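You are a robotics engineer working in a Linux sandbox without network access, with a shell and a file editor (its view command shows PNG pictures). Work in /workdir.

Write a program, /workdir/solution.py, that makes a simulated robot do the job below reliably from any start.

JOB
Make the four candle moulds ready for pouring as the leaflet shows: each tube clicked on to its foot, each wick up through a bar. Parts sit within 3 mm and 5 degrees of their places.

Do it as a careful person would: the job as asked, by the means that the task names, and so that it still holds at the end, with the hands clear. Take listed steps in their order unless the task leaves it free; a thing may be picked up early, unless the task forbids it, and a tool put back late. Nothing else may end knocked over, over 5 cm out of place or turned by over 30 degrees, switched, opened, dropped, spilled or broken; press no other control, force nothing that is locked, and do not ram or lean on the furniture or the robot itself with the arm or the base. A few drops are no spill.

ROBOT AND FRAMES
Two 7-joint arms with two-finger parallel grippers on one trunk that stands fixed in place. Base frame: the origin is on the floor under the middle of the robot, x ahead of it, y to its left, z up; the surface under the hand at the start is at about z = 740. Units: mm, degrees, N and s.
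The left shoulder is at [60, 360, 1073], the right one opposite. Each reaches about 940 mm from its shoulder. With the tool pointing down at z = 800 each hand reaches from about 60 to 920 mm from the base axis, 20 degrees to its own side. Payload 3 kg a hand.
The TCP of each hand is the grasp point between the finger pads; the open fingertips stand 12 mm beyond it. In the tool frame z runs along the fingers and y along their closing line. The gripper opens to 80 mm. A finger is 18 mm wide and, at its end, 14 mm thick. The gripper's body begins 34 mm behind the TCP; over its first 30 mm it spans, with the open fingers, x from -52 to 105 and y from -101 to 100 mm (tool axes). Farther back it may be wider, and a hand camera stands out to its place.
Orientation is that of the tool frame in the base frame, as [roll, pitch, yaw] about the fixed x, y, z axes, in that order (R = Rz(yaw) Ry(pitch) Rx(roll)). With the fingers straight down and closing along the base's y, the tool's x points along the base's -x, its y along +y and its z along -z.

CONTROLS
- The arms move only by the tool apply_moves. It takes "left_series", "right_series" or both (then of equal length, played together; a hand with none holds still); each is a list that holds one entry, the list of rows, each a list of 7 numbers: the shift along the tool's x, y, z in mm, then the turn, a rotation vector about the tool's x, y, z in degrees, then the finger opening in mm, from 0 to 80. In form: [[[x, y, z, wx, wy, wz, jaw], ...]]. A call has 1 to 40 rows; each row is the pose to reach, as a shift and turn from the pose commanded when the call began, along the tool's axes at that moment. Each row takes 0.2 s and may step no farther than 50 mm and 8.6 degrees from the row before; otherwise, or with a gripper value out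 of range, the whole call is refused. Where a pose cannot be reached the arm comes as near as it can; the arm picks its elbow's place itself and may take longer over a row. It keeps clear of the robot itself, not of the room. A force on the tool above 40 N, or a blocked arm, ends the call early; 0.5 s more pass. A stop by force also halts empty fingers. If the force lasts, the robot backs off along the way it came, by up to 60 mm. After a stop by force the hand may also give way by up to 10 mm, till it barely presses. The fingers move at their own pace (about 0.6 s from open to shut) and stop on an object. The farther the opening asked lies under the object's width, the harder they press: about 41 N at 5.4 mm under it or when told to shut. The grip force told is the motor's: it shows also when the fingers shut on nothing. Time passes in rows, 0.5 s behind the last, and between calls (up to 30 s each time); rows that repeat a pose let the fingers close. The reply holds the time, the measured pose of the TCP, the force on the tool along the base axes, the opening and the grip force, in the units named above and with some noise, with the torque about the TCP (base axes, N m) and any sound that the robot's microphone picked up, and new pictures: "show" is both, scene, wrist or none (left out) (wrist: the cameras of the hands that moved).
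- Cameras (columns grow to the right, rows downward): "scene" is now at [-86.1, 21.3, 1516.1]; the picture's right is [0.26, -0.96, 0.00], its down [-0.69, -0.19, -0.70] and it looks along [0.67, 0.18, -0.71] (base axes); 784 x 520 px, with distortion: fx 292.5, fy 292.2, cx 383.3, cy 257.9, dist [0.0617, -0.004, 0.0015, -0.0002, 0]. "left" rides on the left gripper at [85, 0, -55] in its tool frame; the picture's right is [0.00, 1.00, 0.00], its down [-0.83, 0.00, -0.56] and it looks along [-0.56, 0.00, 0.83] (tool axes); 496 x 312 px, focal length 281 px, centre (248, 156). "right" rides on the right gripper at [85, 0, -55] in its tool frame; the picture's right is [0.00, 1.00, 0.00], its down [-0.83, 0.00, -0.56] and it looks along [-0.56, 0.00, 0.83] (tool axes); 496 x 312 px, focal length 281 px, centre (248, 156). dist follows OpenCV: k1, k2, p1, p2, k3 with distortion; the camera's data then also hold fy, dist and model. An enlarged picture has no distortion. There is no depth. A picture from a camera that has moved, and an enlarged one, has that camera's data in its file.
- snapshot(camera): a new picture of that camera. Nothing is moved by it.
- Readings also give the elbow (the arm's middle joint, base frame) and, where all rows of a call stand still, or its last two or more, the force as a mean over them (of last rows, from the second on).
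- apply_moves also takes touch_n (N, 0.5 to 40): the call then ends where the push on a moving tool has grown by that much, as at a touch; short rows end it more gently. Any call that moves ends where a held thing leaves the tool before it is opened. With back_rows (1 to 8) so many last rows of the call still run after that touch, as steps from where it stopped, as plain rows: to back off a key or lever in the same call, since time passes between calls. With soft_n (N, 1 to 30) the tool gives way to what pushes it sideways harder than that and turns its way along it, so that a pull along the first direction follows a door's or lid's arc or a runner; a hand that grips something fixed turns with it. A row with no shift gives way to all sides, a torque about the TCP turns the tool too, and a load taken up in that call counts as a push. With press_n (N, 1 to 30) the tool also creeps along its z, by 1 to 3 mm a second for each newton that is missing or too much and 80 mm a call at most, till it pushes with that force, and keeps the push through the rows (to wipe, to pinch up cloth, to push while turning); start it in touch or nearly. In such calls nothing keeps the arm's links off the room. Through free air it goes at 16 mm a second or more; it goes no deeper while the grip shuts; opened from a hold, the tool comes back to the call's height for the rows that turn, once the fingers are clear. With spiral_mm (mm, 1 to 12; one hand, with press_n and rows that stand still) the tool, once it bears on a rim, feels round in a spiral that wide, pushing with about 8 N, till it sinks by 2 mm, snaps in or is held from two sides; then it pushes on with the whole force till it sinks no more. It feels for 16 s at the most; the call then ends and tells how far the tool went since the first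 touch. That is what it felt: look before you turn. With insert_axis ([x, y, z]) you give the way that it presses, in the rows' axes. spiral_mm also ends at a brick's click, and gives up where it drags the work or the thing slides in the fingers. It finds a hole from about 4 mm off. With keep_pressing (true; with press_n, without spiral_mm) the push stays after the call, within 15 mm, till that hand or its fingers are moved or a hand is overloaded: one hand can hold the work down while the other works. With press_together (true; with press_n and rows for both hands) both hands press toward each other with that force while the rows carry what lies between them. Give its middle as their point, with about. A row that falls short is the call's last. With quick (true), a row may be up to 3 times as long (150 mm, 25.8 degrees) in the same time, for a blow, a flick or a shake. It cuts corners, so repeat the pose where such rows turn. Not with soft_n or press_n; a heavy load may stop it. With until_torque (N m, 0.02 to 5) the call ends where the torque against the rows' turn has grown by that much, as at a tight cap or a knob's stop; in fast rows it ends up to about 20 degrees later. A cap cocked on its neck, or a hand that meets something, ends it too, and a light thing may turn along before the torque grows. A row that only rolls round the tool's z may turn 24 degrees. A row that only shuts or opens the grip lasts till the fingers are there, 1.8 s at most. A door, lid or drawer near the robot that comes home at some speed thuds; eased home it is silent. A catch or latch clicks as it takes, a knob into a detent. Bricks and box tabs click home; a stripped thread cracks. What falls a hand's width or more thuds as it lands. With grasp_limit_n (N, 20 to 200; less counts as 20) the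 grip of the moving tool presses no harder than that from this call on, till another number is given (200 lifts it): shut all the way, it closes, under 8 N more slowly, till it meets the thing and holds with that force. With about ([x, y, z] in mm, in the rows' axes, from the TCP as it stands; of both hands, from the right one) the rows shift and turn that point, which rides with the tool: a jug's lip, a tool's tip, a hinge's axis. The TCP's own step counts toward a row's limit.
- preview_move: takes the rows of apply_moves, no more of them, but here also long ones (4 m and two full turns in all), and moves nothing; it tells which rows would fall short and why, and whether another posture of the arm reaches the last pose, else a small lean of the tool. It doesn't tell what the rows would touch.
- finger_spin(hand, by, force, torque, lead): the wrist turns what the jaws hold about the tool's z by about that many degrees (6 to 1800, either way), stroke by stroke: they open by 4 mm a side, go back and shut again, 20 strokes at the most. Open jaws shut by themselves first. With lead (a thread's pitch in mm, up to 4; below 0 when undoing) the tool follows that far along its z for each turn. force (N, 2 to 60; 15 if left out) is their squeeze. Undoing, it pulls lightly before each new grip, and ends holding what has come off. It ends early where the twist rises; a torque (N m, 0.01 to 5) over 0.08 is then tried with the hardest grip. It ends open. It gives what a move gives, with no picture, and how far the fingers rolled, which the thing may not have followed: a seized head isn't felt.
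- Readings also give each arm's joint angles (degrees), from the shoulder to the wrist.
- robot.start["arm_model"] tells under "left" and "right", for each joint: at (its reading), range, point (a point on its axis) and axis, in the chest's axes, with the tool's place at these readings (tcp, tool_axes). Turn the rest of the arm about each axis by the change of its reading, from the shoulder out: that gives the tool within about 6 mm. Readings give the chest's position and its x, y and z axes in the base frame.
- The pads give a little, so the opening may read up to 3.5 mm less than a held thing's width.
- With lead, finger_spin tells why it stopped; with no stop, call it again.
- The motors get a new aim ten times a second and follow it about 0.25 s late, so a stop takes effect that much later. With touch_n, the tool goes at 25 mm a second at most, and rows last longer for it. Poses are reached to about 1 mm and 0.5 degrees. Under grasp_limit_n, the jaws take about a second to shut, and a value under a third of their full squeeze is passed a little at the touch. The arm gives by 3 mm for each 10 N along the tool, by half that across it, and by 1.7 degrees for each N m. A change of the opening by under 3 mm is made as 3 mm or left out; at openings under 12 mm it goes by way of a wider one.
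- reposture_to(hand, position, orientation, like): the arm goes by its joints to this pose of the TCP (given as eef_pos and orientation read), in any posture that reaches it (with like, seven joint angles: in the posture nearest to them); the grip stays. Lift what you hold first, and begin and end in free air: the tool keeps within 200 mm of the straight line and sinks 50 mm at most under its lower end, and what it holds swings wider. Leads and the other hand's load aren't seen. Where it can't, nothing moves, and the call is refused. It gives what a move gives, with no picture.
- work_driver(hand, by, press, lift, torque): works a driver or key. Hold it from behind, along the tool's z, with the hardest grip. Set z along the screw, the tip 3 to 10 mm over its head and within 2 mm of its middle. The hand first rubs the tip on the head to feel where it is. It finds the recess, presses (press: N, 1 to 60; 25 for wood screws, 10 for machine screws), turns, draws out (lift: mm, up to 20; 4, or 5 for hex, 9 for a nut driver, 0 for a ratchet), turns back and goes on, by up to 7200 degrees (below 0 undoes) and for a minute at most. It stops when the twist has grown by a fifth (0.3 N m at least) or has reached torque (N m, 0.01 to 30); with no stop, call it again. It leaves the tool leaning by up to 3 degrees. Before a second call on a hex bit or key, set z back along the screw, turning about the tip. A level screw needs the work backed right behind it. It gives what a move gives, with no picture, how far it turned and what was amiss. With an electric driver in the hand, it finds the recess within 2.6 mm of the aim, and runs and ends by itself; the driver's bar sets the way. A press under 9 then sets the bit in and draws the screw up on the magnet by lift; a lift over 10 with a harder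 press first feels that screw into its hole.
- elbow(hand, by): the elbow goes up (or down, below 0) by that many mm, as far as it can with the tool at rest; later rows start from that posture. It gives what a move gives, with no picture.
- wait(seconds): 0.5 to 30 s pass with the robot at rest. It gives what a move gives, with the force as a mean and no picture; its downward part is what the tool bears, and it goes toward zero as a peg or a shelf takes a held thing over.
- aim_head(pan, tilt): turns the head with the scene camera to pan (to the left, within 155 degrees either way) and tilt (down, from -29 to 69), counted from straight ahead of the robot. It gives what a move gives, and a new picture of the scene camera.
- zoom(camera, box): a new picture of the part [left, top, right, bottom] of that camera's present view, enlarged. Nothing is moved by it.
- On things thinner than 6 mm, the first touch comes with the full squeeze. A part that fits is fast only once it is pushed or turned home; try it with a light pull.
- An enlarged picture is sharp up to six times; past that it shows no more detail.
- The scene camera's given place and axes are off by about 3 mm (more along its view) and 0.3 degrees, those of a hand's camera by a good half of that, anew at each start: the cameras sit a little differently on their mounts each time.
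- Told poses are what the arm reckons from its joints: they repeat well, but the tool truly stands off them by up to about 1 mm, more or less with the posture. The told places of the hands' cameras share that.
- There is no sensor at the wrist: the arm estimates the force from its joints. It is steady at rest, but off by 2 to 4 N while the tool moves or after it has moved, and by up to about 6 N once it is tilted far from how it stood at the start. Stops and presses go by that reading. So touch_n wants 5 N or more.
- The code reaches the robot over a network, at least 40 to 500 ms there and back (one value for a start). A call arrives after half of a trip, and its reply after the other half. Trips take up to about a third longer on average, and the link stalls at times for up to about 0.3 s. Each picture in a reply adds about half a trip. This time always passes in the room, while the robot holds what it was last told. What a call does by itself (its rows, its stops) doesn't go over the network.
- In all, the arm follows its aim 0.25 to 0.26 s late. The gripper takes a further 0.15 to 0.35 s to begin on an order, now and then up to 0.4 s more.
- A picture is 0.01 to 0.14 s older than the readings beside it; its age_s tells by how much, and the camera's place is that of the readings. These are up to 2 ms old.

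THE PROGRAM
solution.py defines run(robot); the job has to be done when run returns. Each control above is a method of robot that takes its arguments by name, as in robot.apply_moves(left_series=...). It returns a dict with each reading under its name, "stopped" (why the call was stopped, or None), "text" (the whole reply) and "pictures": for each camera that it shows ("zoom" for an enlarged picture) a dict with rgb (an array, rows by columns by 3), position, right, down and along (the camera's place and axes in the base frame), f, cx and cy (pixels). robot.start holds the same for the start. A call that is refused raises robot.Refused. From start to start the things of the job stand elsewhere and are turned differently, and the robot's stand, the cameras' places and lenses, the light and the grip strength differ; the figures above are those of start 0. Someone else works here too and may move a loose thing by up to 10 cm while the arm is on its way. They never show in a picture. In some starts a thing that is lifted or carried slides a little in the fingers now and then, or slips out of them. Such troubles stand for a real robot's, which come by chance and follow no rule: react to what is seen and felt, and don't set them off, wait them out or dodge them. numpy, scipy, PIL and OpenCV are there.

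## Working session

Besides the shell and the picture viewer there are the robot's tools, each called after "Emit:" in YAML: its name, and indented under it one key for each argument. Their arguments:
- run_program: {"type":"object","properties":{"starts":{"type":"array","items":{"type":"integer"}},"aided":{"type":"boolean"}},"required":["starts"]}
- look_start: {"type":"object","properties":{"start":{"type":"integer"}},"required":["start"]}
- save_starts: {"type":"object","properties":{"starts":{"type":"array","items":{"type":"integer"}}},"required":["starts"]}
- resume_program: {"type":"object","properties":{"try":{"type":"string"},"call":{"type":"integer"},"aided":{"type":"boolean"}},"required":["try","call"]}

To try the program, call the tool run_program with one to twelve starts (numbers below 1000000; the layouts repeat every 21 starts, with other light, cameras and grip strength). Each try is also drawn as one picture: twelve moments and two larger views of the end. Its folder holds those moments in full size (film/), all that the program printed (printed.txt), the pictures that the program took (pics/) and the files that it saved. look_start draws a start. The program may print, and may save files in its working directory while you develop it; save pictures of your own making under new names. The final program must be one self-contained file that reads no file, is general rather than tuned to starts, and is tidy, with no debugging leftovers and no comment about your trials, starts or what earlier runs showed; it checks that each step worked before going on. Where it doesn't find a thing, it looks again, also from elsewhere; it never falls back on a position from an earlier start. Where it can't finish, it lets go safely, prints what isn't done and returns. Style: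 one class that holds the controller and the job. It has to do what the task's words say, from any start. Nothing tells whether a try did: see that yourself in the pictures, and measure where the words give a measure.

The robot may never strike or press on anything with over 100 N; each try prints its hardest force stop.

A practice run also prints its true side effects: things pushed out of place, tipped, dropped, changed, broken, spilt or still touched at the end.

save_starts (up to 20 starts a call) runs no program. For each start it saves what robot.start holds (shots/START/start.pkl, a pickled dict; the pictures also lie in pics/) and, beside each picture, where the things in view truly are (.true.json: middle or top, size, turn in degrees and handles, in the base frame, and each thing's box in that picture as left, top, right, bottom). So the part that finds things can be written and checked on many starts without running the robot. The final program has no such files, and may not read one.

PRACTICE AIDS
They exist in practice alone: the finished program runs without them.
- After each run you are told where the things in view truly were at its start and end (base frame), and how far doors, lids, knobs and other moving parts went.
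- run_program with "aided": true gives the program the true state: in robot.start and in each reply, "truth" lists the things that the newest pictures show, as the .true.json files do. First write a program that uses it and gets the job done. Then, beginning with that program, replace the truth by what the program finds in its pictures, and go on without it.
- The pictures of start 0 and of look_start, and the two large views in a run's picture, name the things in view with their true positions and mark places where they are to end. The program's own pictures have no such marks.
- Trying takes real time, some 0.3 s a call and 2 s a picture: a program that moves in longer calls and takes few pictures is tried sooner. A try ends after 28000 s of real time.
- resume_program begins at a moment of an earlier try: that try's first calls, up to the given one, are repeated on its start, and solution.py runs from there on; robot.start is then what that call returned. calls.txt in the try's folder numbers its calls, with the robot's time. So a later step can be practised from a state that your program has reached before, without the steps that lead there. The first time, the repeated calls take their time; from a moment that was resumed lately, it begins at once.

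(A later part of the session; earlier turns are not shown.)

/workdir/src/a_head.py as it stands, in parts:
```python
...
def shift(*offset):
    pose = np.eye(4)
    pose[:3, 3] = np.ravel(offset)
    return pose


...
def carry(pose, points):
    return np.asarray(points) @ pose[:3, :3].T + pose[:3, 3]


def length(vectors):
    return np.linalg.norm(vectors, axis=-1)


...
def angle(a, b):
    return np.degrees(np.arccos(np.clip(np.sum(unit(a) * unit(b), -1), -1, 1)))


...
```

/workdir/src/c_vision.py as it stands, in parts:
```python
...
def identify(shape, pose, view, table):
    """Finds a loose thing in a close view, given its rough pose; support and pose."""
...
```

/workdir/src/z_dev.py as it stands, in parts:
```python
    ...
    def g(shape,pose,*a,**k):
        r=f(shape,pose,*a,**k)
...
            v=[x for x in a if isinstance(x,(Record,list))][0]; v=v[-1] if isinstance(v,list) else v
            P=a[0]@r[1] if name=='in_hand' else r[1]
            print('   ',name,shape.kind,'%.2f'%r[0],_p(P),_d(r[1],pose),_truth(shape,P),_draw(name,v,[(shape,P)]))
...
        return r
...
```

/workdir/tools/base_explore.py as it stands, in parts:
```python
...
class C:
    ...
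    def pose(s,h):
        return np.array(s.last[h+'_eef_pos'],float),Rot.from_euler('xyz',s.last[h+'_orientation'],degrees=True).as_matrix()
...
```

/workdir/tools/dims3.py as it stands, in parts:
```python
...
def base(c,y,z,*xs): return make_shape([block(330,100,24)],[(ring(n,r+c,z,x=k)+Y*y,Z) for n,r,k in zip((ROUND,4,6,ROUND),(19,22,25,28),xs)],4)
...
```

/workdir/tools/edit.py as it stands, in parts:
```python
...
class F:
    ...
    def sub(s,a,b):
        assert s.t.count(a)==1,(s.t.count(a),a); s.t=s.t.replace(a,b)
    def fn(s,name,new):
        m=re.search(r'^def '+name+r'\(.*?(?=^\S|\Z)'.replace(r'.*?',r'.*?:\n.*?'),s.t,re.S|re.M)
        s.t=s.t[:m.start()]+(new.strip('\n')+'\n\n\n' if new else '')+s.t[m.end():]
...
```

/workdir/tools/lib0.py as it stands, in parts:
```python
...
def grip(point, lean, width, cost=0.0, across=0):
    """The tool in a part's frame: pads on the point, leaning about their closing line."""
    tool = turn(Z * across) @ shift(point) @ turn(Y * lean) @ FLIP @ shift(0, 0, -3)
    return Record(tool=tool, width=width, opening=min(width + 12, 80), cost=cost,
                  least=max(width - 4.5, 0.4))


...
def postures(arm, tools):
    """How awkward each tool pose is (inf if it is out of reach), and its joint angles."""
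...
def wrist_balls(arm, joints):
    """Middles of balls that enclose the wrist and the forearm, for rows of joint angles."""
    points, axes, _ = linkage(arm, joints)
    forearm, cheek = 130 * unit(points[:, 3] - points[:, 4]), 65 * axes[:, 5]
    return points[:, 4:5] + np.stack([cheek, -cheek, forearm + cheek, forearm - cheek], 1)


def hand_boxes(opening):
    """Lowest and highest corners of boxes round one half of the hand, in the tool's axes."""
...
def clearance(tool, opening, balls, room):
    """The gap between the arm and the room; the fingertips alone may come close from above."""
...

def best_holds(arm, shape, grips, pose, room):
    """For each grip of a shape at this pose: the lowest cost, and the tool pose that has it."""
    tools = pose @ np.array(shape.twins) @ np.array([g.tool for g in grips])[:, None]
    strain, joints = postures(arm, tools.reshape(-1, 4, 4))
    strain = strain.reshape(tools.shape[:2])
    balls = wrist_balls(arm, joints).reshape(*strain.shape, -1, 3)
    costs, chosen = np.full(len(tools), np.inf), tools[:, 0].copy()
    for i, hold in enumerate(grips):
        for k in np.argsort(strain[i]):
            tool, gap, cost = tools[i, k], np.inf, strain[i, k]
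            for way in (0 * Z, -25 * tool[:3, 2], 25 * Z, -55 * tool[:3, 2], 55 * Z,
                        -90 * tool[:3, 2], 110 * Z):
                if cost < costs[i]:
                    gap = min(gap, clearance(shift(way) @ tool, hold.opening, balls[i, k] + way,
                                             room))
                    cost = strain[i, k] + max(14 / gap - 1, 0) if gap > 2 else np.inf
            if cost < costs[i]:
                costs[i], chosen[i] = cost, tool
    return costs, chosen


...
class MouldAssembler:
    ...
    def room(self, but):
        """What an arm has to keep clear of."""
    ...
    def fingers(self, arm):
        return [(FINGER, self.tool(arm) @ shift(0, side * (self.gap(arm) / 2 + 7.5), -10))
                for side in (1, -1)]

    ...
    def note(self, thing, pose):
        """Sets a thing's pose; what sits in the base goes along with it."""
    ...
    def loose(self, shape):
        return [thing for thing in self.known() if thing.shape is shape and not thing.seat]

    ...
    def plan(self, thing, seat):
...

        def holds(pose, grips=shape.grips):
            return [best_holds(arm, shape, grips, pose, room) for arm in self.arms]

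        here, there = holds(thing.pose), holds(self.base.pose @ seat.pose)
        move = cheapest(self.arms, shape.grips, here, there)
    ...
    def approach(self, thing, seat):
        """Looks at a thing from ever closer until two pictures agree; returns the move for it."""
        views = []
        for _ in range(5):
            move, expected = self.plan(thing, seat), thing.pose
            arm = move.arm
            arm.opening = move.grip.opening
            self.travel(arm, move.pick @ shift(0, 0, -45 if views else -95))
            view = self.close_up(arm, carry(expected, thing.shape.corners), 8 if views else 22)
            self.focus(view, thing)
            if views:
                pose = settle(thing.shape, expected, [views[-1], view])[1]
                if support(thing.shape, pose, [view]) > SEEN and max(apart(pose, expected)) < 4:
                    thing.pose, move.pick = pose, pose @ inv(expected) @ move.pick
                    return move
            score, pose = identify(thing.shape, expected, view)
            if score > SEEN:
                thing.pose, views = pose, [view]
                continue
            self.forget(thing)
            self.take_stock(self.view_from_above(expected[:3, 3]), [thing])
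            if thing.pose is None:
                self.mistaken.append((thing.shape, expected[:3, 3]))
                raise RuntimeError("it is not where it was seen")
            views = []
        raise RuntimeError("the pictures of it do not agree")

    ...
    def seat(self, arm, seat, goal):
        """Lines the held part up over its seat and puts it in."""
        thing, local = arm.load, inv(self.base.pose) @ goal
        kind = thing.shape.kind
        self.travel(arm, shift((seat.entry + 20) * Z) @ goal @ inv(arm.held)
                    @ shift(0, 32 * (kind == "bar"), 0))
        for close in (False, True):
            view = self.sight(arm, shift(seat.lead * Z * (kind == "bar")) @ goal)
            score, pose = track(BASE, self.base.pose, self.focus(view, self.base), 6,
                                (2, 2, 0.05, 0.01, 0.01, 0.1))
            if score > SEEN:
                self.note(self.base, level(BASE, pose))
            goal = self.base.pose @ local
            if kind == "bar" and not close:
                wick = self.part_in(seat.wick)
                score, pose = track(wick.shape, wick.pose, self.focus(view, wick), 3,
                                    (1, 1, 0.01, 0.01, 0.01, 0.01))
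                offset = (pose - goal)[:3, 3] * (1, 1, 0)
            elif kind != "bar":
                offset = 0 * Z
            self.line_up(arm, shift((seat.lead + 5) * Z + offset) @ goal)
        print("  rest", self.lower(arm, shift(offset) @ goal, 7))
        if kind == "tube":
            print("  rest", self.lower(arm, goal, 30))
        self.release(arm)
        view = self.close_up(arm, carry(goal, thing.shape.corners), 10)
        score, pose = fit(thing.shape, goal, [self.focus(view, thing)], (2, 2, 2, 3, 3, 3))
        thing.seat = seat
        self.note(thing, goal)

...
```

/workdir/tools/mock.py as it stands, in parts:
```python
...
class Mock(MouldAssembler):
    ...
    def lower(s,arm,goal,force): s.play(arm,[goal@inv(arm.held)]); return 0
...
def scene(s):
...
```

```bash
cd /workdir && cat src/z_dev.py tools/mock.py tools/mk tools/lg tools/edit.py tools/replay.py tools/truth.py tools/build.sh; ls runs
```

```text
# ==== DEV ====
import sys, time, pickle, os, traceback
np.set_printoptions(precision=1, suppress=True, linewidth=200)
_D=Record(n=0,truth=[],job=None,calls=0)
def _p(pose):
    return '%s tilt%.1f yaw%.1f'%(pose[:3,3].round(1),angle(pose[:3,2],Z),np.degrees(np.arctan2(pose[1,0],pose[0,0])))
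def _d(a,b): return 'd%s r%s'%((a[:3,3]-b[:3,3]).round(1),rotation_vector(a@inv(b)).round(1))
def _truth(shape,pose):
    c=[t for t in _D.truth if t['name'].split()[-1]==getattr(shape,'kind','')]
    if not c: return ''
    t=min(c,key=lambda t:length(t['centre']-pose[:3,3]))
    return ' TRUE err%s yaw%.0f tilt%.0f'%((pose[:3,3]-t['centre']).round(1),t['yaw'],t['tilt'])
_mv=make_view
def make_view(picture,*a,**k):
    v=_mv(picture,*a,**k); v.rgb=picture['rgb']; v.call=_D.calls; return v
def _draw(tag,view,items):
    _D.n+=1; sc=2 if view.size[0]<600 else 1
    im=cv2.resize(view.rgb,None,fx=sc,fy=sc,interpolation=cv2.INTER_CUBIC)
    for k,(sh,pose) in enumerate(items):
        for p in seen_edges(sh,pose,view,None if len(items)<3 else [])[1]: cv2.circle(im,tuple(np.round(((p+.5)*sc-.5)*16).astype(int).tolist()),8+8*sc,[(255,0,0),(0,0,255),(255,0,255)][k%3],-1,cv2.LINE_AA,4)
    cv2.imwrite('o/%03d.jpg'%_D.n,im[...,::-1]); return '#%03d'%_D.n
def _sid(sh):
    return -1 if sh is FINGER else [i for i,t in enumerate(_D.job.things) if t.shape is sh][0]
def _pack(a):
    if isinstance(a,Record) and hasattr(a,'tones'): return dict(view=1,rgb=cv2.imencode('.png',a.rgb)[1],camera=a.camera,f=a.f,centre=a.centre,covers=[(_sid(s),p) for s,p in a.covers])
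    if isinstance(a,Record) and hasattr(a,'edges'): return dict(shape=_sid(a))
    if isinstance(a,list): return [_pack(x) for x in a]
    return a
def _wrap(name):
    f=globals()[name]
    def g(shape,pose,*a,**k):
        r=f(shape,pose,*a,**k)
        if 'self' in sys._getframe(1).f_locals and shape.kind!='fingers':
            v=[x for x in a if isinstance(x,(Record,list))][0]; v=v[-1] if isinstance(v,list) else v
            P=a[0]@r[1] if name=='in_hand' else r[1]
            print('   ',name,shape.kind,'%.2f'%r[0],_p(P),_d(r[1],pose),_truth(shape,P),_draw(name,v,[(shape,P)]))
            pickle.dump((name,_pack([shape,pose,*a]),k,r,_D.truth),open('o/%03d.pkl'%_D.n,'wb'))
        return r
    globals()[name]=g
for _n in ('track','settle','identify','in_hand','fit'): _wrap(_n)
class _Robot:
    def __init__(s,r): s.r=r; s.start=r.start; s.Refused=r.Refused
    def __getattr__(s,n):
        def call(**k):
            try: r=getattr(s.r,n)(**k); _D.calls+=1
            except s.Refused as e: print('    REFUSED',n,e); raise
            if r.get('truth') and r.get('pictures'): _D.truth=r['truth']
            return r
        return call
class Dev(MouldAssembler):
    def play(s,arm,poses,**o):
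        r=super().play(arm,poses,**o)
        if not poses: return r
        snd=[l for l in s.state['text'].split('\n') if 'sound' in l or 'heard' in l or 'click' in l]
        if r or o or snd or max(apart(s.tool(arm),poses[-1]))>2 or (len(poses)==2 and poses[0] is poses[1]):
            print('    c%d'%_D.calls,arm.name[0],len(poses),o or '','at',s.tool(arm)[:3,3],_d(s.tool(arm),poses[-1]),'F',s.state[arm.name+'_force'],'gap',s.gap(arm),'part z%.1f'%(s.tool(arm)@arm.held)[2,3] if arm.load else '',r or '',snd or '')
        if not r and max(apart(s.tool(arm),poses[-1]))>4 and not o: print('      TEXT',[l for l in s.state['text'].split('\n') if not l.startswith(('left_','right_','chest','head','t:'))])
        return r
    def plan(s,thing,seat):
        t=time.process_time(); m=super().plan(thing,seat)
        T=np.array([m.pick,m.place]); c=np.column_stack([T[:,:3,3],angle(T[:,:3,2],-Z)*np.sign(T[:,2,0]),postures(m.arm,T)[1][:,[2,6]]])
        print('  plan',m.arm.name,'cost%.1f'%m.cost,'direct' if m.seat else 'RELAY','w%.0f'%m.grip.width,'pick',c[0].round().astype(int),'place',c[1].round().astype(int),'%.1fs'%(time.process_time()-t))
        return m
    def fill(s,seat):
        print('==',seat.name,'t%.0f call %d cpu%.0f'%(s.state['t'],_D.calls,time.process_time())); return super().fill(seat)
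    def take_stock(s,view,things,*a,**k):
        old=[t.pose for t in s.things]; r=super().take_stock(view,things,*a,**k)
        print('  stock c%d'%_D.calls,_draw('stock',view,[(t.shape,t.pose) for t in s.known()]),'; '.join(t.shape.kind+(' LOST' if t.pose is None else str(t.pose[:3,3].round().astype(int))+'t%.0f'%angle(t.pose[:3,2],Z)) for t,o in zip(s.things,old) if t.pose is not o))
        return r
def run(robot):
    os.makedirs('o',exist_ok=True); out=sys.stdout; sys.stdout=open('log.txt','w',buffering=1)
    try:
        _D.job=j=Dev(_Robot(robot))
        if os.path.exists('/workdir/src/exp.py'): exec(open('/workdir/src/exp.py').read(),globals()); experiment(j)
        else: j.run()
        print('END t%.0f calls %d cpu %.0f'%(j.state['t'],_D.calls,time.process_time()))
    except Exception: traceback.print_exc(file=sys.stdout)
    sys.stdout=out
import os; os.environ['OMP_NUM_THREADS']='1'
import sys; sys.path.insert(0,'/workdir/tools')
import pickle,time
import lib0 as M
from lib0 import *
from truth import load
for n in ('identify','settle','in_hand','track','fit'): setattr(M,n,lambda s,p,*a,**k:(.9,p))
M.support=lambda *a,**k:.9
class Rob:
    Refused=KeyError
    def reposture_to(s,hand,position,orientation,like): return {hand+'_eef_pos':position,hand+'_orientation':orientation,hand+'_joint angles':like,'stopped':None}
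class Mock(MouldAssembler):
    def play(s,arm,poses,**o):
        st,q=postures(arm,np.array(poses)); p=poses[-1]
        if not np.isfinite(st).all(): s.out.append('!reach(%s)'%sys._getframe(3).f_code.co_name)
        s.state.update(s.robot.reposture_to(arm.name,p[:3,3],Rotation.from_matrix(p[:3,:3]).as_euler('xyz',degrees=True),q[-1]))
        s.state[arm.name+'_finger_gap']=arm.opening or s.mv.grip.width-.6; s.state['text']='heard: snap'
    def lower(s,arm,goal,force): s.play(arm,[goal@inv(arm.held)]); return 0
    def close_up(s,*a): return Record(fingers=[])
    def plan(s,*a,**k): s.mv=super().plan(*a,**k); return s.mv
    def pick(s,t,m):
        s.out.append('%s%.0f/%.0f'%(m.arm.name[0] if m.seat else m.arm.name[0].upper(),angle(m.pick[:3,2],-Z),angle(m.place[:3,2],-Z))+('(%.0f)'%m.cost if m.cost>3 else '')+('w%.0f'%m.grip.width if abs(m.grip.width-t.shape.grips[0].width)>1 else '')); return super().pick(t,m)
def scene(s):
    r=Rob(); r.start=pickle.load(open(f'/workdir/shots/{s}/start.pkl','rb')); j=Mock(r); j.out=[]
    def put(name,pose):
        n=name.split(); k=n[-1]
        sh=BASE if k=='base' else LEAFLET if k=='leaf' else BOARD if k=='board' else [x.shape for x in j.seats if x.shape.kind==k and (k in('wick','bar') or 'the '+n[0][:2] in x.name)][0]
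        c=[t for t in j.things if t.shape is sh and t.pose is None]
        if c: c[0].pose=pose
    f=f'/workdir/shots/fit{s}.pkl'; F=pickle.load(open(f,'rb')) if os.path.exists(f) else []
    for t in load(s):
        P=shift(t['centre'])@turn(Z*t['yaw'])@turn(Y*90*(t['tilt']>80))
        if 3<t['tilt']<80:
            P=P@turn(X*t['tilt']) if 'bar' in t['name'] and t['tilt']>13 else P@turn(Y*t['tilt']) if 'bar' in t['name'] else turned(P,np.cross(Z,unit(P[:3,3]-(730,470,P[2,3])))*t['tilt'])
        put(t['name'],P)
    for n,p in F:
        if n=='leaf': put(n,p)
        if n=='wiT': put('wide tube',shift(*p[:2,3],779))
    b=j.base.pose; put('leaf',shift(max(715,b[0,3])+130+90,b[1,3]-20,740)@turn(Z*3)@LEAFLET.rests[0][0])
    put('wide tube',shift(*j.things[5].pose[:2,3]+(25,-85),779))
    for t in j.known(): t.pose=shift(Z*max(0,740-bottom(t.shape,t.pose)))@t.pose
    for t in j.things:
        if t.pose is None: t.pose=shift(500,-400,740)@t.shape.rests[0][0]
    return j
if __name__=='__main__':
  for s in map(int,sys.argv[1:]):
    t0=time.time(); j=scene(s); o=[]
    for seat in j.seats:
        j.out=[]
        try: j.fill(seat)
        except RuntimeError as e:
            j.out.append('FAIL:'+str(e)); t=[a.load for a in j.arms if a.load] or [min(j.loose(seat.shape),key=lambda t:length((t.pose-j.base.pose@seat.pose)[:3,3]))]; t=t[0]; t.seat=seat; j.note(t,j.base.pose@seat.pose)
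            for a in j.arms: a.load=None; a.opening=80; j.play(a,[PARKED[a.name]])
        x=','.join(j.out)
        if len(x)>6: o.append(seat.name[0].upper()+seat.name.split()[3][:2]+':'+x)
    print(s,' '.join(o),'%.0fs'%(time.time()-t0),flush=True)
#!/bin/bash
echo $@ | tr ' ' '\n' | xargs -P2 -n1 python /workdir/tools/mock.py 2>&1 | sort -n
#!/bin/bash
# lg START [grep args]: newest log of that start
d=$(ls -d /workdir/runs/*_start$1* | tail -1); shift
sed 's/  */ /g; s/\[ /[/g; s/ \]/]/g; s/\. / /g; s/\.\]/]/g; s/-0 /0 /g; s/-0\]/0]/g; s/,//g; s/stopped in row [0-9]* ([a-z ]*): the force on the tool changed by as much as was asked[^[]*/TOUCH /; s/TRUE err/E/; s/{.touch_n.: /T/' $d/log.txt
import re
class F:
    def __init__(s,n): s.p='/workdir/src/'+n+'.py'; s.t=open(s.p).read()
    def __enter__(s): return s
    def __exit__(s,*a):
        if a[0] is None: open(s.p,'w').write(s.t)
    def sub(s,a,b):
        assert s.t.count(a)==1,(s.t.count(a),a); s.t=s.t.replace(a,b)
    def fn(s,name,new):
        m=re.search(r'^def '+name+r'\(.*?(?=^\S|\Z)'.replace(r'.*?',r'.*?:\n.*?'),s.t,re.S|re.M)
        s.t=s.t[:m.start()]+(new.strip('\n')+'\n\n\n' if new else '')+s.t[m.end():]
    def meth(s,name,new):
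        m=re.search(r'^    def '+name+r'\(.*?(?=^    def |^    # --|^    @|^\S|\Z)',s.t,re.S|re.M)
        s.t=s.t[:m.start()]+(new.strip('\n')+'\n\n' if new else '')+s.t[m.end():]
import os; os.environ['OMP_NUM_THREADS']='1'
import sys; sys.path.insert(0,'/workdir/tools')
import pickle,glob,time
import lib0 as M
from lib0 import *
from dbg import draw,grid
np.set_printoptions(precision=2,suppress=True,linewidth=200)
def shapes(): return [BASE,LEAFLET,BOARD,BOARD]+sorted((s.shape for s in M.make_seats()),key=lambda s:s.kind!='tube')+[FINGER]
SH=shapes()
def unpack(a):
    if isinstance(a,list): return [unpack(x) for x in a]
    if isinstance(a,dict) and 'shape' in a: return SH[a['shape']]
    if isinstance(a,dict) and 'view' in a:
        c=a['camera']; rgb=cv2.imdecode(a['rgb'],1)
        v=M.make_view(dict(rgb=rgb,position=c[:3,3],right=c[:3,0],down=c[:3,1],along=c[:3,2],f=a['f'],cx=a['centre'][0],cy=a['centre'][1]),covers=[(SH[i],p) for i,p in a['covers']]); v.rgb=rgb
        return v
    return a
def rec(f):
    d=pickle.load(open(f,'rb')); a=unpack(d[1])
    v=[x for x in a[2:] if isinstance(x,(Record,list))][0]
    return Record(name=d[0],args=a,k=d[2],res=d[3],truth=d[4] if len(d)>4 else [],shape=a[0],sid=d[1][0]['shape'],views=v if isinstance(v,list) else [v],file=f,id=f.split('/')[-3][:3]+f.split('start')[1].replace('/o/','#').replace('.pkl','').join('s '))
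def recs(pat,names=None,kinds=None):
    for f in sorted(glob.glob('/workdir/runs/'+pat+'/o/*.pkl')):
        d=pickle.load(open(f,'rb'))
        if (names is None or d[0] in names) and (kinds is None or SH[d[1][0]['shape']].kind in kinds): yield rec(f)
import json,glob,pickle,sys
def load(s):
    T=[]
    for f in sorted(glob.glob(f'/workdir/shots/{s}/pics/*.true.json')):
        for t in json.load(open(f))['things']:
            if not any(u['name']==t['name'] and u['centre']==t['centre'] for u in T): T.append(t)
    return sorted(T,key=lambda t:t['name'])
if __name__=='__main__':
    for s in map(int,sys.argv[1:]):
        d=pickle.load(open(f'/workdir/shots/{s}/start.pkl','rb'))
        print('== start',s,d['left_eef_pos'],d['right_eef_pos'],d['chest position'],d['head pan, tilt'])
        for t in load(s):
            print('  ',t['name'],[int(v) for v in t['centre']],[int(v) for v in t['size']],int(t['yaw']),t['tilt'],[int(v) for v in t['foot_top_z']],{k:v for k,v in t.items() if k not in('name','centre','size','yaw','tilt','foot_top_z','box')} or '')
cd /workdir
cat src/a_head.py src/b_parts.py src/c_vision.py src/d_plan.py > tools/lib0.py
[ -f src/e_job.py ] && cat src/e_job.py >> tools/lib0.py
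if [ -f src/e_job.py ]; then
 if [ "$1" = final ]; then cp tools/lib0.py solution.py; else cat tools/lib0.py src/z_dev.py > solution.py; fi
fi
python -m py_compile solution.py
003_start1
004_start1
005_start1
006_start0
006_start10
006_start12
006_start17
006_start18
006_start19
006_start2
006_start20
006_start3
006_start5
006_start7
007_start9
008_start9
009_start9
010_start9
011_start9
012_start9
013_start13
013_start18
013_start2
```

```bash
cd /workdir && ls runs/013_start2 runs/013_start2/film | head -40; tools/lg 2 | tail -40 | cut -c1-220
```

```text
runs/013_start2:
calls.txt
film
film.png
log.txt
o
pics
printed.txt
solution.py

runs/013_start2/film:
00_0s.png
01_35s.png
02_62s.png
03_86s.png
04_108s.png
05_137s.png
06_182s.png
07_230s.png
08_288s.png
09_356s.png
10_468s.png
11_569s.png
 plan right cost4.3 RELAY w37 pick [899 -339 819 -20 -1 8] place [401 -1 820 -20 11 -114] 0.7s
 identify tube 0.74 [893.8 -338.9 786.8] tilt0.0 yaw-4.5 d[-6 0.2 0.8] r[0.3 0.4 0] E[0.8 -0.9 -1.2] yaw64 tilt0 #075
 plan right cost4.1 RELAY w37 pick [893 -339 820 -20 -1 8] place [401 -1 820 -20 11 -114] 0.7s
 settle tube 0.67 [893.9 -338.8 786.9] tilt0.0 yaw-4.5 d[0.1 0.1 0.2] r[0 0 0] E[0.9 -0.8 -1.1] yaw64 tilt0 #076
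 c314 r 9 T12} at [892.4 -338.5 820] d[-0.5 0.3 0.2] r[-0.2 0 0.1] F [-1.2 -0.5 2.9] gap 48.9 
 c315 r 2 at [892.5 -338.7 820.1] d[0.1 -0.2 0.1] r[0 0 -0.4] F [-1.6 -0.9 3.5] gap 35.9 
 in_hand tube 0.64 [400.8 -0.9 807.4] tilt0.8 yaw120.2 d[0 0.2 0.1] r[0 0.4 0] E[-0.2 1.1 -1.6] yaw-172 tilt0 #077
 c322 r 8 T6} at [402.1 -1.5 820.2] d[1.1 0 1.4] r[0.1 0.1 0.1] F [-1.6 2.8 3.6] gap 35.9 part z786.9 TOUCH 
 c323 r 2 at [402.1 -1.5 820.3] d[0 0 0.1] r[0 0 0] F [-1.6 2.9 3.6] gap 48.9 
 plan left cost0.9 direct w37 pick [401 0 829 0 0 2] place [724 304 863 0 0 6] 0.6s
 identify tube 0.79 [401.9 -1 785.9] tilt0.0 yaw112.1 d[0.8 -1.1 -1.1] r[-0.1 -0.1 -8] E[0.9 -1 -2.1] yaw-172 tilt0 #078
 plan left cost0.9 direct w37 pick [402 -1 828 0 0 -6] place [724 304 863 0 0 6] 0.5s
 settle tube 0.73 [401.7 -0.9 786.6] tilt0.0 yaw112.1 d[-0.2 0.1 0.8] r[0 0 0] E[0.7 -0.9 -1.4] yaw-172 tilt0 #079
 c334 l 9 T12} at [402 -1.3 828.5] d[0.3 -0.4 -0.1] r[-0.2 -0.1 -0.2] F [0.6 -1.2 0.6] gap 49.4 
 c335 l 2 at [401.6 -1.2 828.6] d[-0.4 0.1 0.1] r[0 0 0.3] F [-0.8 -0.8 0.8] gap 35.9 
 in_hand tube 0.68 [724.4 304.6 956.1] tilt0.9 yaw166.3 d[0.2 -0.1 0] r[0 0.8 0] E[1.4 0.6 -1.9] yaw-118 tilt0 #080
 track base 0.81 [720.6 182.3 751.5] tilt0.0 yaw-89.0 d[-0.8 1.2 0] r[0 0 0] E[-0.4 -0.7 -0.5] yaw-89 tilt0 #081
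 in_hand tube 0.75 [722.5 305.7 836.3] tilt0.6 yaw166.3 d[0.6 0.2 -0.4] r[0 -0.6 0] E[0.5 -0.3 -1.7] yaw-118 tilt1 #082
 track base 0.80 [720.8 182.7 751.5] tilt0.0 yaw-88.9 d[0.3 0.5 0] r[0 0 0] E[-0.2 -0.3 -0.5] yaw-89 tilt0 #083
 c350 l 15 T7} at [724.9 306 863.7] d[0.5 0.4 5.7] r[-0.3 0.1 0.2] F [-0.9 -0.1 -0.5] gap 35.9 part z822.1 TOUCH 
 rest 1.16048161868855
 c351 l 10 T30} at [726 305.5 862.3] d[1.6 -0.1 11.2] r[0 -0.5 -0.3] F [-5.2 0.9 16.4] gap 35.9 part z820.7 ['heard: snap']
 rest -0.24667539814629436
 c352 l 2 at [725.8 305.7 862.6] d[-0.2 0.2 0.3] r[-0.1 0.2 0] F [-1.0 0.3 -1.9] gap 48.9 
 c353 l 6 at [723.7 305.5 911.2] d[-2.1 -0.2 -11.4] r[0 -0.1 0] F [-0.6 0.3 -1.9] gap 48.9 
 TEXT ["left joints allow a turn about the tool's z of: [240.0 -140.0]"]
tube of the slim mould: the left arm did not arrive (out of reach)
== bar of the wide mould t525 call 353 cpu35
 plan right cost8.8 RELAY w18 pick [562 33 753 2 -1 8] place [421 -19 753 0 0 -2] 1.2s
 identify bar 0.78 [586.8 48.6 737.1] tilt3.5 yaw31.8 d[2 1.1 -6.9] r[-0.8 2.6 -0.2] E[2.8 0.6 -7.9] yaw-148 tilt0 #084
bar of the wide mould: no grip reaches it
== bar of the hexagon mould t536 call 359 cpu40
bar of the hexagon mould: no grip reaches it
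== bar of the square mould t536 call 359 cpu43
 plan left cost5.7 RELAY w74 pick [567 227 753 4 3 63] place [440 0 753 0 0 -47] 1.3s
 identify bar 0.67 [567.4 228.4 742.1] tilt4.9 yaw-35.1 d[1.1 1.4 -2.5] r[-0.7 -0.1 -0.6] E[0.4 0.4 -2.9] yaw-35 tilt0 #085
bar of the square mould: no grip reaches it
== bar of the slim mould t556 call 365 cpu49
bar of the slim mould: no grip reaches it
END t569 calls 368 cpu 52
```

View /workdir/runs/013_start2/film.png

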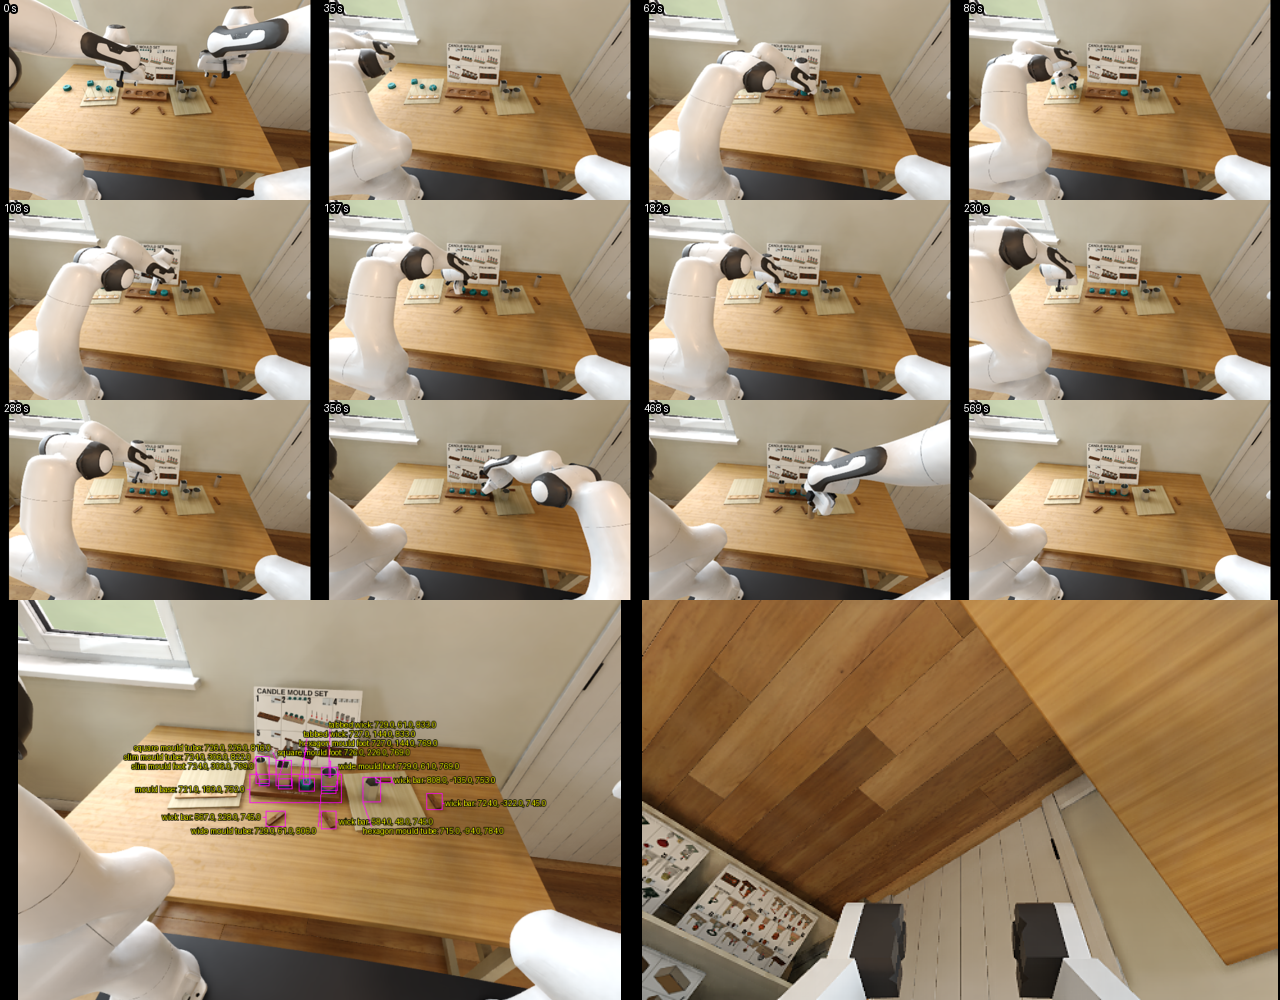

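```bash
cd /workdir && cat > /tmp/e.py <<'E'
import sys; sys.path.insert(0,'/workdir/tools')
from edit import F
with F('d_plan') as f:
    f.fn('best_holds','''
def best_holds(arm, shape, grips, pose, room, picking):
    """For each grip of a shape at this pose: the lowest cost, and the tool pose that has it.

    The way straight up has to be clear and, for picking, also the way along the fingers.
    """
    tools = pose @ np.array(shape.twins) @ np.array([g.tool for g in grips])[:, None]
    strain, joints = postures(arm, tools.reshape(-1, 4, 4))
    strain = strain.reshape(tools.shape[:2])
    balls = wrist_balls(arm, joints).reshape(*strain.shape, -1, 3)
    costs, chosen = np.full(len(tools), np.inf), tools[:, 0].copy()
    for i, hold in enumerate(grips):
        for k in np.argsort(strain[i]):
            tool, gap, cost = tools[i, k], np.inf, strain[i, k]
            for way in (*np.outer((0, 25, 55, 110), Z),
                        *np.outer((-25, -55, -90) * picking, tool[:3, 2])):
                if cost < costs[i]:
                    gap = min(gap, clearance(shift(way) @ tool, hold.opening, balls[i, k] + way,
                                             room))
                    cost = strain[i, k] + max(14 / gap - 1, 0) if gap > 2 else np.inf
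            if cost < costs[i]:
                costs[i], chosen[i] = cost, tool
    return costs, chosen
''')
with F('e_job') as f:
    f.sub('''        def holds(pose, grips=shape.grips):
            return [best_holds(arm, shape, grips, pose, room) for arm in self.arms]

        here, there = holds(thing.pose), holds(self.base.pose @ seat.pose)''','''        def holds(pose, picking=True):
            return [best_holds(arm, shape, shape.grips, pose, room, picking) for arm in self.arms]

        here, there = holds(thing.pose), holds(self.base.pose @ seat.pose, False)''')
    f.sub('identify(thing.shape, expected, view)','identify(thing.shape, expected, view, self.table)')
    f.sub('print("  rest", self.lower(arm, shift(offset) @ goal, 7))','self.lower(arm, shift(offset) @ goal, 7)')
    f.sub('print("  rest", self.lower(arm, goal, 30))','self.lower(arm, goal, 30)')
E
python /tmp/e.py && sed -i "s/turn(Y\*90\*(t\['tilt'\]>80))/turn(X*90*(t['tilt']>80))/" tools/mock.py && bash tools/build.sh && tools/mk 2 13 18 9
```

```text
2 The:FAIL:no grip reaches it Tsq:l30/30(5) Tsl:R20/20(4),l0/0 Bsq:R10/10(3),FAIL:no grip reaches it Bsl:R0/0,FAIL:no grip reaches it 38s
9 The:FAIL:no grip reaches it Tsq:r30/30(4) Tsl:R10/10(4),l10/10 25s
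13 The:FAIL:no grip reaches it Tsq:r30/30(3) Bwi:R20/20(9)w74,FAIL:no grip reaches it Bhe:FAIL:no grip reaches it Bsl:R0/0,FAIL:no grip reaches it 40s
18 The:FAIL:no grip reaches it Tsq:l30/30(3) 22s
```

```bash
cd /workdir && cat > /tmp/t.py <<'E'
import sys; sys.path.insert(0,'/workdir/tools')
from mock import *
np.set_printoptions(precision=1,suppress=True,linewidth=200)
def upto(s,n):
    j=scene(s)
    for seat in j.seats[:n]:
        t=j.loose(seat.shape)[0]; t.seat=seat; j.note(t,j.base.pose@seat.pose)
    return j
j=upto(2,9); seat=j.seats[9]; sh=seat.shape; print(seat.name)
t=j.loose(sh)[0]; room=j.room(t); P=j.base.pose@seat.pose
for arm in j.arms:
  print(arm.name,best_holds(arm,sh,sh.grips,P,room,False)[0]); print(best_holds(arm,sh,sh.grips,t.pose,room,True)[0])
arm=j.arms[0]
for gi,g in enumerate(sh.grips):
    tools=P@np.array(sh.twins[:6])@g.tool
    st,q=postures(arm,tools); b=wrist_balls(arm,q)
    a=angle(tools[0,:3,2],-Z)
    if 25<a<55: print(gi,'%.0f'%a,st,np.array([clearance(T,g.opening,bb,room) for T,bb in zip(tools,b)]),np.array([clearance(T,g.opening,bb+Z*500,room) for T,bb in zip(tools,b)]))
E
python /tmp/t.py
```

```text
tube of the hexagon mould
left [inf inf inf inf inf inf inf inf inf inf inf inf inf inf inf inf inf inf inf inf inf inf inf inf inf inf inf inf inf inf inf inf inf inf inf inf inf inf inf inf inf inf inf inf inf inf inf inf inf]
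[6.5 4.3 2.8 1.8 1.  0.6 0.5 2.2 0.1 0.2 0.7 2.2 4.5 inf inf 6.  4.  2.6 1.6 1.  0.6 0.5 2.  0.1 0.2 0.6 2.1 4.4 8.  inf 5.6 3.7 2.3 1.2 0.9 0.6 0.5 1.8 0.1 0.2 0.6 2.1 4.3 6.  inf 1.8 1.2 1.1 3. ]
right [inf inf inf inf inf inf inf inf inf inf inf inf inf inf inf inf inf inf inf inf inf inf inf inf inf inf inf inf inf inf inf inf inf inf inf inf inf inf inf inf inf inf inf inf inf inf inf inf inf]
[3.4 3.8 3.9 2.2 0.9 0.5 0.2 0.  0.1 0.2 0.8 2.8 4.8 inf inf 2.9 2.5 2.  1.5 0.8 0.5 0.1 0.  0.1 0.2 0.8 1.7 2.2 4.1 inf 2.8 2.2 1.6 1.1 0.7 0.2 0.1 0.  0.1 0.2 0.8 1.3 1.8 2.4 inf 1.7 1.1 1.4 2.1]
2 50 [1.5 inf 1.9 1.8 inf inf] [0. 0. 0. 0. 0. 0.] [0. 0. 0. 0. 0. 0.]
3 40 [1.  4.7 1.3 0.9 inf inf] [0. 0. 0. 0. 0. 0.] [0. 0. 0. 0. 0. 0.]
4 30 [0.6 2.6 0.7 0.5 inf 0.9] [0. 0. 0. 0. 0. 0.] [0. 0. 0. 0. 0. 0.]
10 30 [4.  inf 1.2 0.7 1.6 0.7] [0. 0. 0. 0. 0. 0.] [0. 0. 0. 0. 0. 0.]
11 40 [5.  inf inf 1.1 4.3 2.4] [0. 0. 0. 0. 0. 0.] [0. 0. 0. 0. 0. 0.]
12 50 [6.2 inf inf 1.6 inf 4.2] [0. 0. 0. 0. 0. 0.] [0. 0. 0. 0. 0. 0.]
17 50 [1.4 inf 1.9 1.7 inf inf] [0. 0. 0. 0. 0. 0.] [0. 0. 0. 0. 0. 0.]
18 40 [1.  4.5 1.2 0.9 inf inf] [0. 0. 0. 0. 0. 0.] [0. 0. 0. 0. 0. 0.]
19 30 [0.6 2.6 0.7 0.5 inf 0.8] [0. 0. 0. 0. 0. 0.] [0. 0. 0. 0. 0. 0.]
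25 30 [4.  inf 1.1 0.7 1.5 0.7] [0. 0. 0. 0. 0. 0.] [0. 0. 0. 0. 0. 0.]
26 40 [5.  inf inf 1.1 4.2 2.4] [0. 0. 0. 0. 0. 0.] [0. 0. 0. 0. 0. 0.]
27 50 [6.1 inf inf 1.6 inf 4.2] [0. 0. 0. 0. 0. 0.] [0. 0. 0. 0. 0. 0.]
32 50 [1.4 inf 1.8 1.7 inf inf] [0. 0. 0. 0. 0. 0.] [0. 0. 0. 0. 0. 0.]
33 40 [1.  4.4 1.2 0.9 inf inf] [0. 0. 0. 0. 0. 0.] [0. 0. 0. 0. 0. 0.]
34 30 [0.6 2.6 0.7 0.5 inf 0.8] [0. 0. 0. 0. 0. 0.] [0. 0. 0. 0. 0. 0.]
40 30 [4.  inf 1.1 0.7 1.4 0.7] [0. 0. 0. 0. 0. 0.] [0. 0. 0. 0. 0. 0.]
41 40 [5.  inf inf 1.1 4.1 2.4] [0. 0. 0. 0. 0. 0.] [0. 0. 0. 0. 0. 0.]
42 50 [6.1 inf inf 1.6 inf 4.2] [0. 0. 0. 0. 0. 0.] [0. 0. 0. 0. 0. 0.]
45 50 [1.9 7.1 1.4 inf inf 1.3] [0. 0. 0. 0. 0. 0.] [0. 0. 0. 0. 0. 0.]
46 40 [1.1 4.3 0.9 inf inf 0.9] [0.  0.  0.  0.  0.4 0. ] [0.  0.  0.  0.  0.4 0. ]
47 40 [inf inf 1.1 1.8 4.1 3.1] [0.  0.4 0.  0.  0.  0. ] [0.  0.4 0.  0.  0.  0. ]
48 50 [inf inf 1.5 3.4 6.9 4.2] [0. 0. 0. 0. 0. 0.] [0. 0. 0. 0. 0. 0.]
```

```bash
cd /workdir && cat >> /tmp/t.py <<'E'
print()
for gi in (4,10,19,25,18,26,33,41):
  g=sh.grips[gi]
  for k in (0,3):
    T=P@sh.twins[k]@g.tool; L=carry(inv(T),room.points); L[:,1]=abs(L[:,1]); B=hand_boxes(g.opening)
    G=length(np.maximum(np.maximum(B[:,0]-L[:,None],L[:,None]-B[:,1]),0))
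    print(gi,k,G.min(0),'tops',[carry(inv(T),carry(j.base.pose@s.pose,[0,0,55])) for s in j.seats[4:7]])
E
python /tmp/t.py | tail -16
```

```text
4 0 [28.6 28.6 28.6  1.2  8.6  0.  39.7 47.6 25.6 14.6] tops [array([103. ,   0. ,  -7.4]), array([ 30.2,   0. , -49.4]), array([-40.8,   0. , -90.4])]
4 3 [28.6 28.6 28.6  1.3  8.6  0.  38.7 46.6 25.6 13.6] tops [array([-42.5,  -0. , -91.4]), array([ 30.2,  -0. , -49.4]), array([101.3,  -0. ,  -8.4])]
10 0 [28.6 28.6 28.6  1.3  8.6  0.   0.   4.7  0.  13.6] tops [array([ 42.5,   0. , -91.4]), array([-30.2,   0. , -49.4]), array([-101.3,    0. ,   -8.4])]
10 3 [28.6 28.6 28.6  1.2  8.6  0.   6.3 23.4  0.  14.6] tops [array([-103. ,    0. ,   -7.4]), array([-30.2,   0. , -49.4]), array([ 40.8,   0. , -90.4])]
19 0 [28.6 28.6 28.6  0.3 13.3  0.  47.4 55.4 33.4 22.4] tops [array([98.5,  0. ,  0.4]), array([ 25.8,   0. , -41.6]), array([-45.3,   0. , -82.6])]
19 3 [28.6 28.6 28.6  0.5 14.9  0.  46.4 54.5 33.4 21.4] tops [array([-47. ,  -0. , -83.6]), array([ 25.8,  -0. , -41.6]), array([96.8, -0. , -0.6])]
25 0 [28.6 28.6 28.6  0.5 14.9  2.4  0.   4.6  0.  21.4] tops [array([ 47. ,   0. , -83.6]), array([-25.7,   0. , -41.6]), array([-96.8,   0. ,  -0.6])]
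25 3 [28.6 28.6 28.6  0.3 13.3  2.4  6.8 23.4  0.  22.4] tops [array([-98.5,   0. ,   0.4]), array([-25.7,   0. , -41.6]), array([ 45.3,   0. , -82.6])]
18 0 [28.6 28.6 28.6  7.6  0.   0.  41.3 69.5 38.5 15.8] tops [array([97.5,  0. , 17.5]), array([ 33.1,   0. , -36.5]), array([-29.7,   0. , -89.2])]
18 3 [28.6 28.6 28.6  7.9  0.   0.  41.2 69.4 38.6 14.6] tops [array([-31.2,  -0. , -90.4]), array([ 33.1,  -0. , -36.5]), array([95.9, -0. , 16.3])]
26 0 [28.6 28.6 28.6  7.9  0.   7.6  0.   3.5  0.  14.6] tops [array([ 31.2,   0. , -90.4]), array([-33.1,   0. , -36.5]), array([-95.9,   0. ,  16.3])]
26 3 [28.6 28.6 28.6  7.6  0.   7.5  6.  22.   0.  15.8] tops [array([-97.5,   0. ,  17.5]), array([-33.1,   0. , -36.5]), array([ 29.7,   0. , -89.2])]
33 0 [28.6 28.6 28.6  7.6  2.9  0.  48.1 76.2 44.6 21.9] tops [array([92.3,  0. , 23.7]), array([ 28. ,   0. , -30.3]), array([-34.9,   0. , -83. ])]
33 3 [28.6 28.6 28.6  7.8  4.3  0.  48.  76.1 44.7 20.7] tops [array([-36.4,  -0. , -84.3]), array([ 28. ,  -0. , -30.3]), array([90.8, -0. , 22.4])]
41 0 [28.6 28.6 28.6  7.8  4.3 13.7  0.   2.8  0.  20.7] tops [array([ 36.4,   0. , -84.3]), array([-28. ,   0. , -30.3]), array([-90.8,   0. ,  22.4])]
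41 3 [28.6 28.6 28.6  7.6  2.9 13.6  5.9 21.9  0.  21.9] tops [array([-92.3,   0. ,  23.7]), array([-28. ,   0. , -30.3]), array([ 34.9,   0. , -83. ])]
```

```bash
cd /workdir && cat > /tmp/t.py <<'E'
import sys; sys.path.insert(0,'/workdir/tools')
from mock import *
np.set_printoptions(precision=1,suppress=True,linewidth=200)
def upto(s,n):
    j=scene(s)
    for seat in j.seats[:n]:
        t=j.loose(seat.shape)[0]; t.seat=seat; j.note(t,j.base.pose@seat.pose)
    return j
for n,w,ac in ((9,55.9,30),(8,54.4,0),(10,42.4,0)):
  j=upto(2,n); seat=j.seats[n]; sh=seat.shape; print(seat.name); top=sh.corners[:,2].max()
  t=j.loose(sh)[0]; room=j.room(t); P=j.base.pose@seat.pose
  for d in (14,8,2):
   for a in (-30,-35,-40,-50):
    g=grip(Z*(top-d),a,w,0,ac)
    T=max([P@k@g.tool for k in sh.twins if k[2,2]>0],key=lambda T:T[0,2])
    L=carry(inv(T),room.points); L[:,1]=abs(L[:,1]); B=hand_boxes(w+6)
    G=length(np.maximum(np.maximum(B[:,0]-L[:,None],L[:,None]-B[:,1]),0))
    print(d,a,G.min(0),'top',carry(inv(T),carry(j.base.pose@j.seats[n-4].pose,[0,0,55])))
E
python /tmp/t.py
```

```text
tube of the hexagon mould
14 -30 [10.9  5.9  3.   2.  12.5 42.5 44.1 71.7 29.5 59.5] top [ 28.2  -0.  -45.9]
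14 -35 [10.9  5.9  2.6  5.7 15.2 45.  40.2 68.  32.2 62.2] top [ 32.4   0.  -43.3]
14 -40 [10.9  5.9  2.4  9.4 18.9 47.1 36.8 64.9 35.2 65.2] top [ 36.3   0.  -40.3]
14 -50 [10.9  5.9  1.7 13.6 27.9 50.5 32.5 60.5 42.3 72.3] top [ 43.3   0.  -33.3]
8 -30 [10.9  6.5  7.6  2.1 17.7 42.4 47.5 75.5 34.7 64.7] top [ 25.2  -0.  -40.7]
8 -35 [10.9  6.6  6.4  5.6 20.1 44.9 44.3 72.4 37.1 67.1] top [ 29.    0.  -38.4]
8 -40 [10.9  6.6  5.4  9.3 22.9 47.1 41.6 69.8 39.8 69.8] top [ 32.5   0.  -35.7]
8 -50 [10.9  6.6  3.7 16.5 30.  50.5 38.4 66.2 46.2 76.2] top [ 38.7   0.  -29.5]
2 -30 [10.9  7.6 13.3  1.9 22.9 42.4 51.4 79.6 39.9 69.9] top [ 22.3  -0.  -35.5]
2 -35 [10.9  7.2 12.   5.3 25.  45.  48.9 77.  42.  72. ] top [ 25.5   0.  -33.5]
2 -40 [10.9  6.9 10.7  8.9 27.4 47.2 46.8 74.9 44.4 74.4] top [ 28.6   0.  -31.1]
2 -50 [10.9  6.6  8.1 16.3 33.1 50.5 44.3 72.  50.  80. ] top [ 34.1   0.  -25.6]
tube of the wide mould
14 -30 [27.2 30.1 26.9  1.9  4.3 42.4 39.1 66.1 20.8 50.8] top [ 33.2   0.  -54.6]
14 -35 [26.9 30.1 26.9  5.6  9.7 45.  34.2 61.3 24.  54. ] top [ 38.1   0.  -51.5]
14 -40 [26.8 30.1 27.   9.3 15.5 47.2 29.6 57.1 27.6 57.6] top [ 42.7   0.  -47.9]
14 -50 [26.8 30.1 27.2 16.5 27.1 49.5 22.9 51.1 35.9 65.9] top [ 50.9   0.  -39.7]
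8 -30 [30.1 30.1 26.9  2.3  9.  42.4 42.1 69.3 26.  56. ] top [ 30.2   0.  -49.4]
8 -35 [30.1 30.1 26.9  5.7 12.4 44.9 37.7 65.3 28.9 58.9] top [ 34.7   0.  -46.6]
8 -40 [30.1 30.1 27.   9.3 16.9 47.1 33.8 61.7 32.2 62.2] top [ 38.9   0.  -43.3]
8 -50 [30.1 30.1 27.3 16.5 27.1 50.5 28.6 56.7 39.7 69.7] top [ 46.3   0.  -35.9]
2 -30 [30.1 30.1 26.9  2.3 14.2 42.4 45.2 72.9 31.2 61.2] top [ 27.2   0.  -44.2]
2 -35 [30.1 30.1 26.9  5.7 16.8 44.9 41.5 69.5 33.8 63.8] top [ 31.3   0.  -41.6]
2 -40 [30.1 30.1 27.   9.3 20.1 47.1 38.4 66.5 36.8 66.8] top [ 35.    0.  -38.7]
2 -50 [30.1 30.1 27.2 16.5 28.5 50.5 34.5 62.4 43.6 73.6] top [ 41.7   0.  -32. ]
tube of the square mould
14 -30 [14.8  9.8  8.4  2.6 21.1 42.5 50.1 78.2 38.1 68.1] top [ 23.2   0.  -37.3]
14 -35 [14.8  9.8  8.3  6.  23.4 44.9 47.3 75.5 40.4 70.4] top [ 26.7   0.  -35.1]
14 -40 [14.8  9.8  8.3  9.7 25.9 47.1 45.  73.2 42.9 72.9] top [ 29.9   0.  -32.6]
14 -50 [14.8  9.8  8.1 15.9 32.  50.5 42.3 70.  48.7 78.7] top [ 35.6   0.  -26.9]
8 -30 [14.8 10.  12.3  2.3 26.3 42.4 54.3 82.4 43.3 73.3] top [ 20.2   0.  -32.1]
8 -35 [14.8 10.  11.7  5.2 28.3 44.9 52.1 80.2 45.3 75.3] top [ 23.2   0.  -30.2]
8 -40 [14.8 10.  11.2  8.6 30.5 47.2 50.3 78.3 47.5 77.5] top [ 26.   0. -28.]
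8 -50 [14.8  9.9 10.3 15.7 35.6 50.5 48.2 75.8 52.6 82.6] top [ 31.  -0. -23.]
2 -30 [14.8 12.  16.5  7.5 31.5 41.8 58.8 86.9 48.6 78.5] top [ 17.2   0.  -26.9]
2 -35 [14.8 11.8 15.5  9.2 33.2 44.8 57.1 85.1 50.2 80.2] top [ 19.8   0.  -25.3]
2 -40 [14.8 11.6 14.6 11.2 35.1 47.2 55.7 83.6 52.1 82.1] top [ 22.2   0.  -23.4]
2 -50 [14.8 11.1 12.9 16.5 39.4 50.5 54.1 81.6 56.4 86.4] top [ 26.4   0.  -19.2]
```

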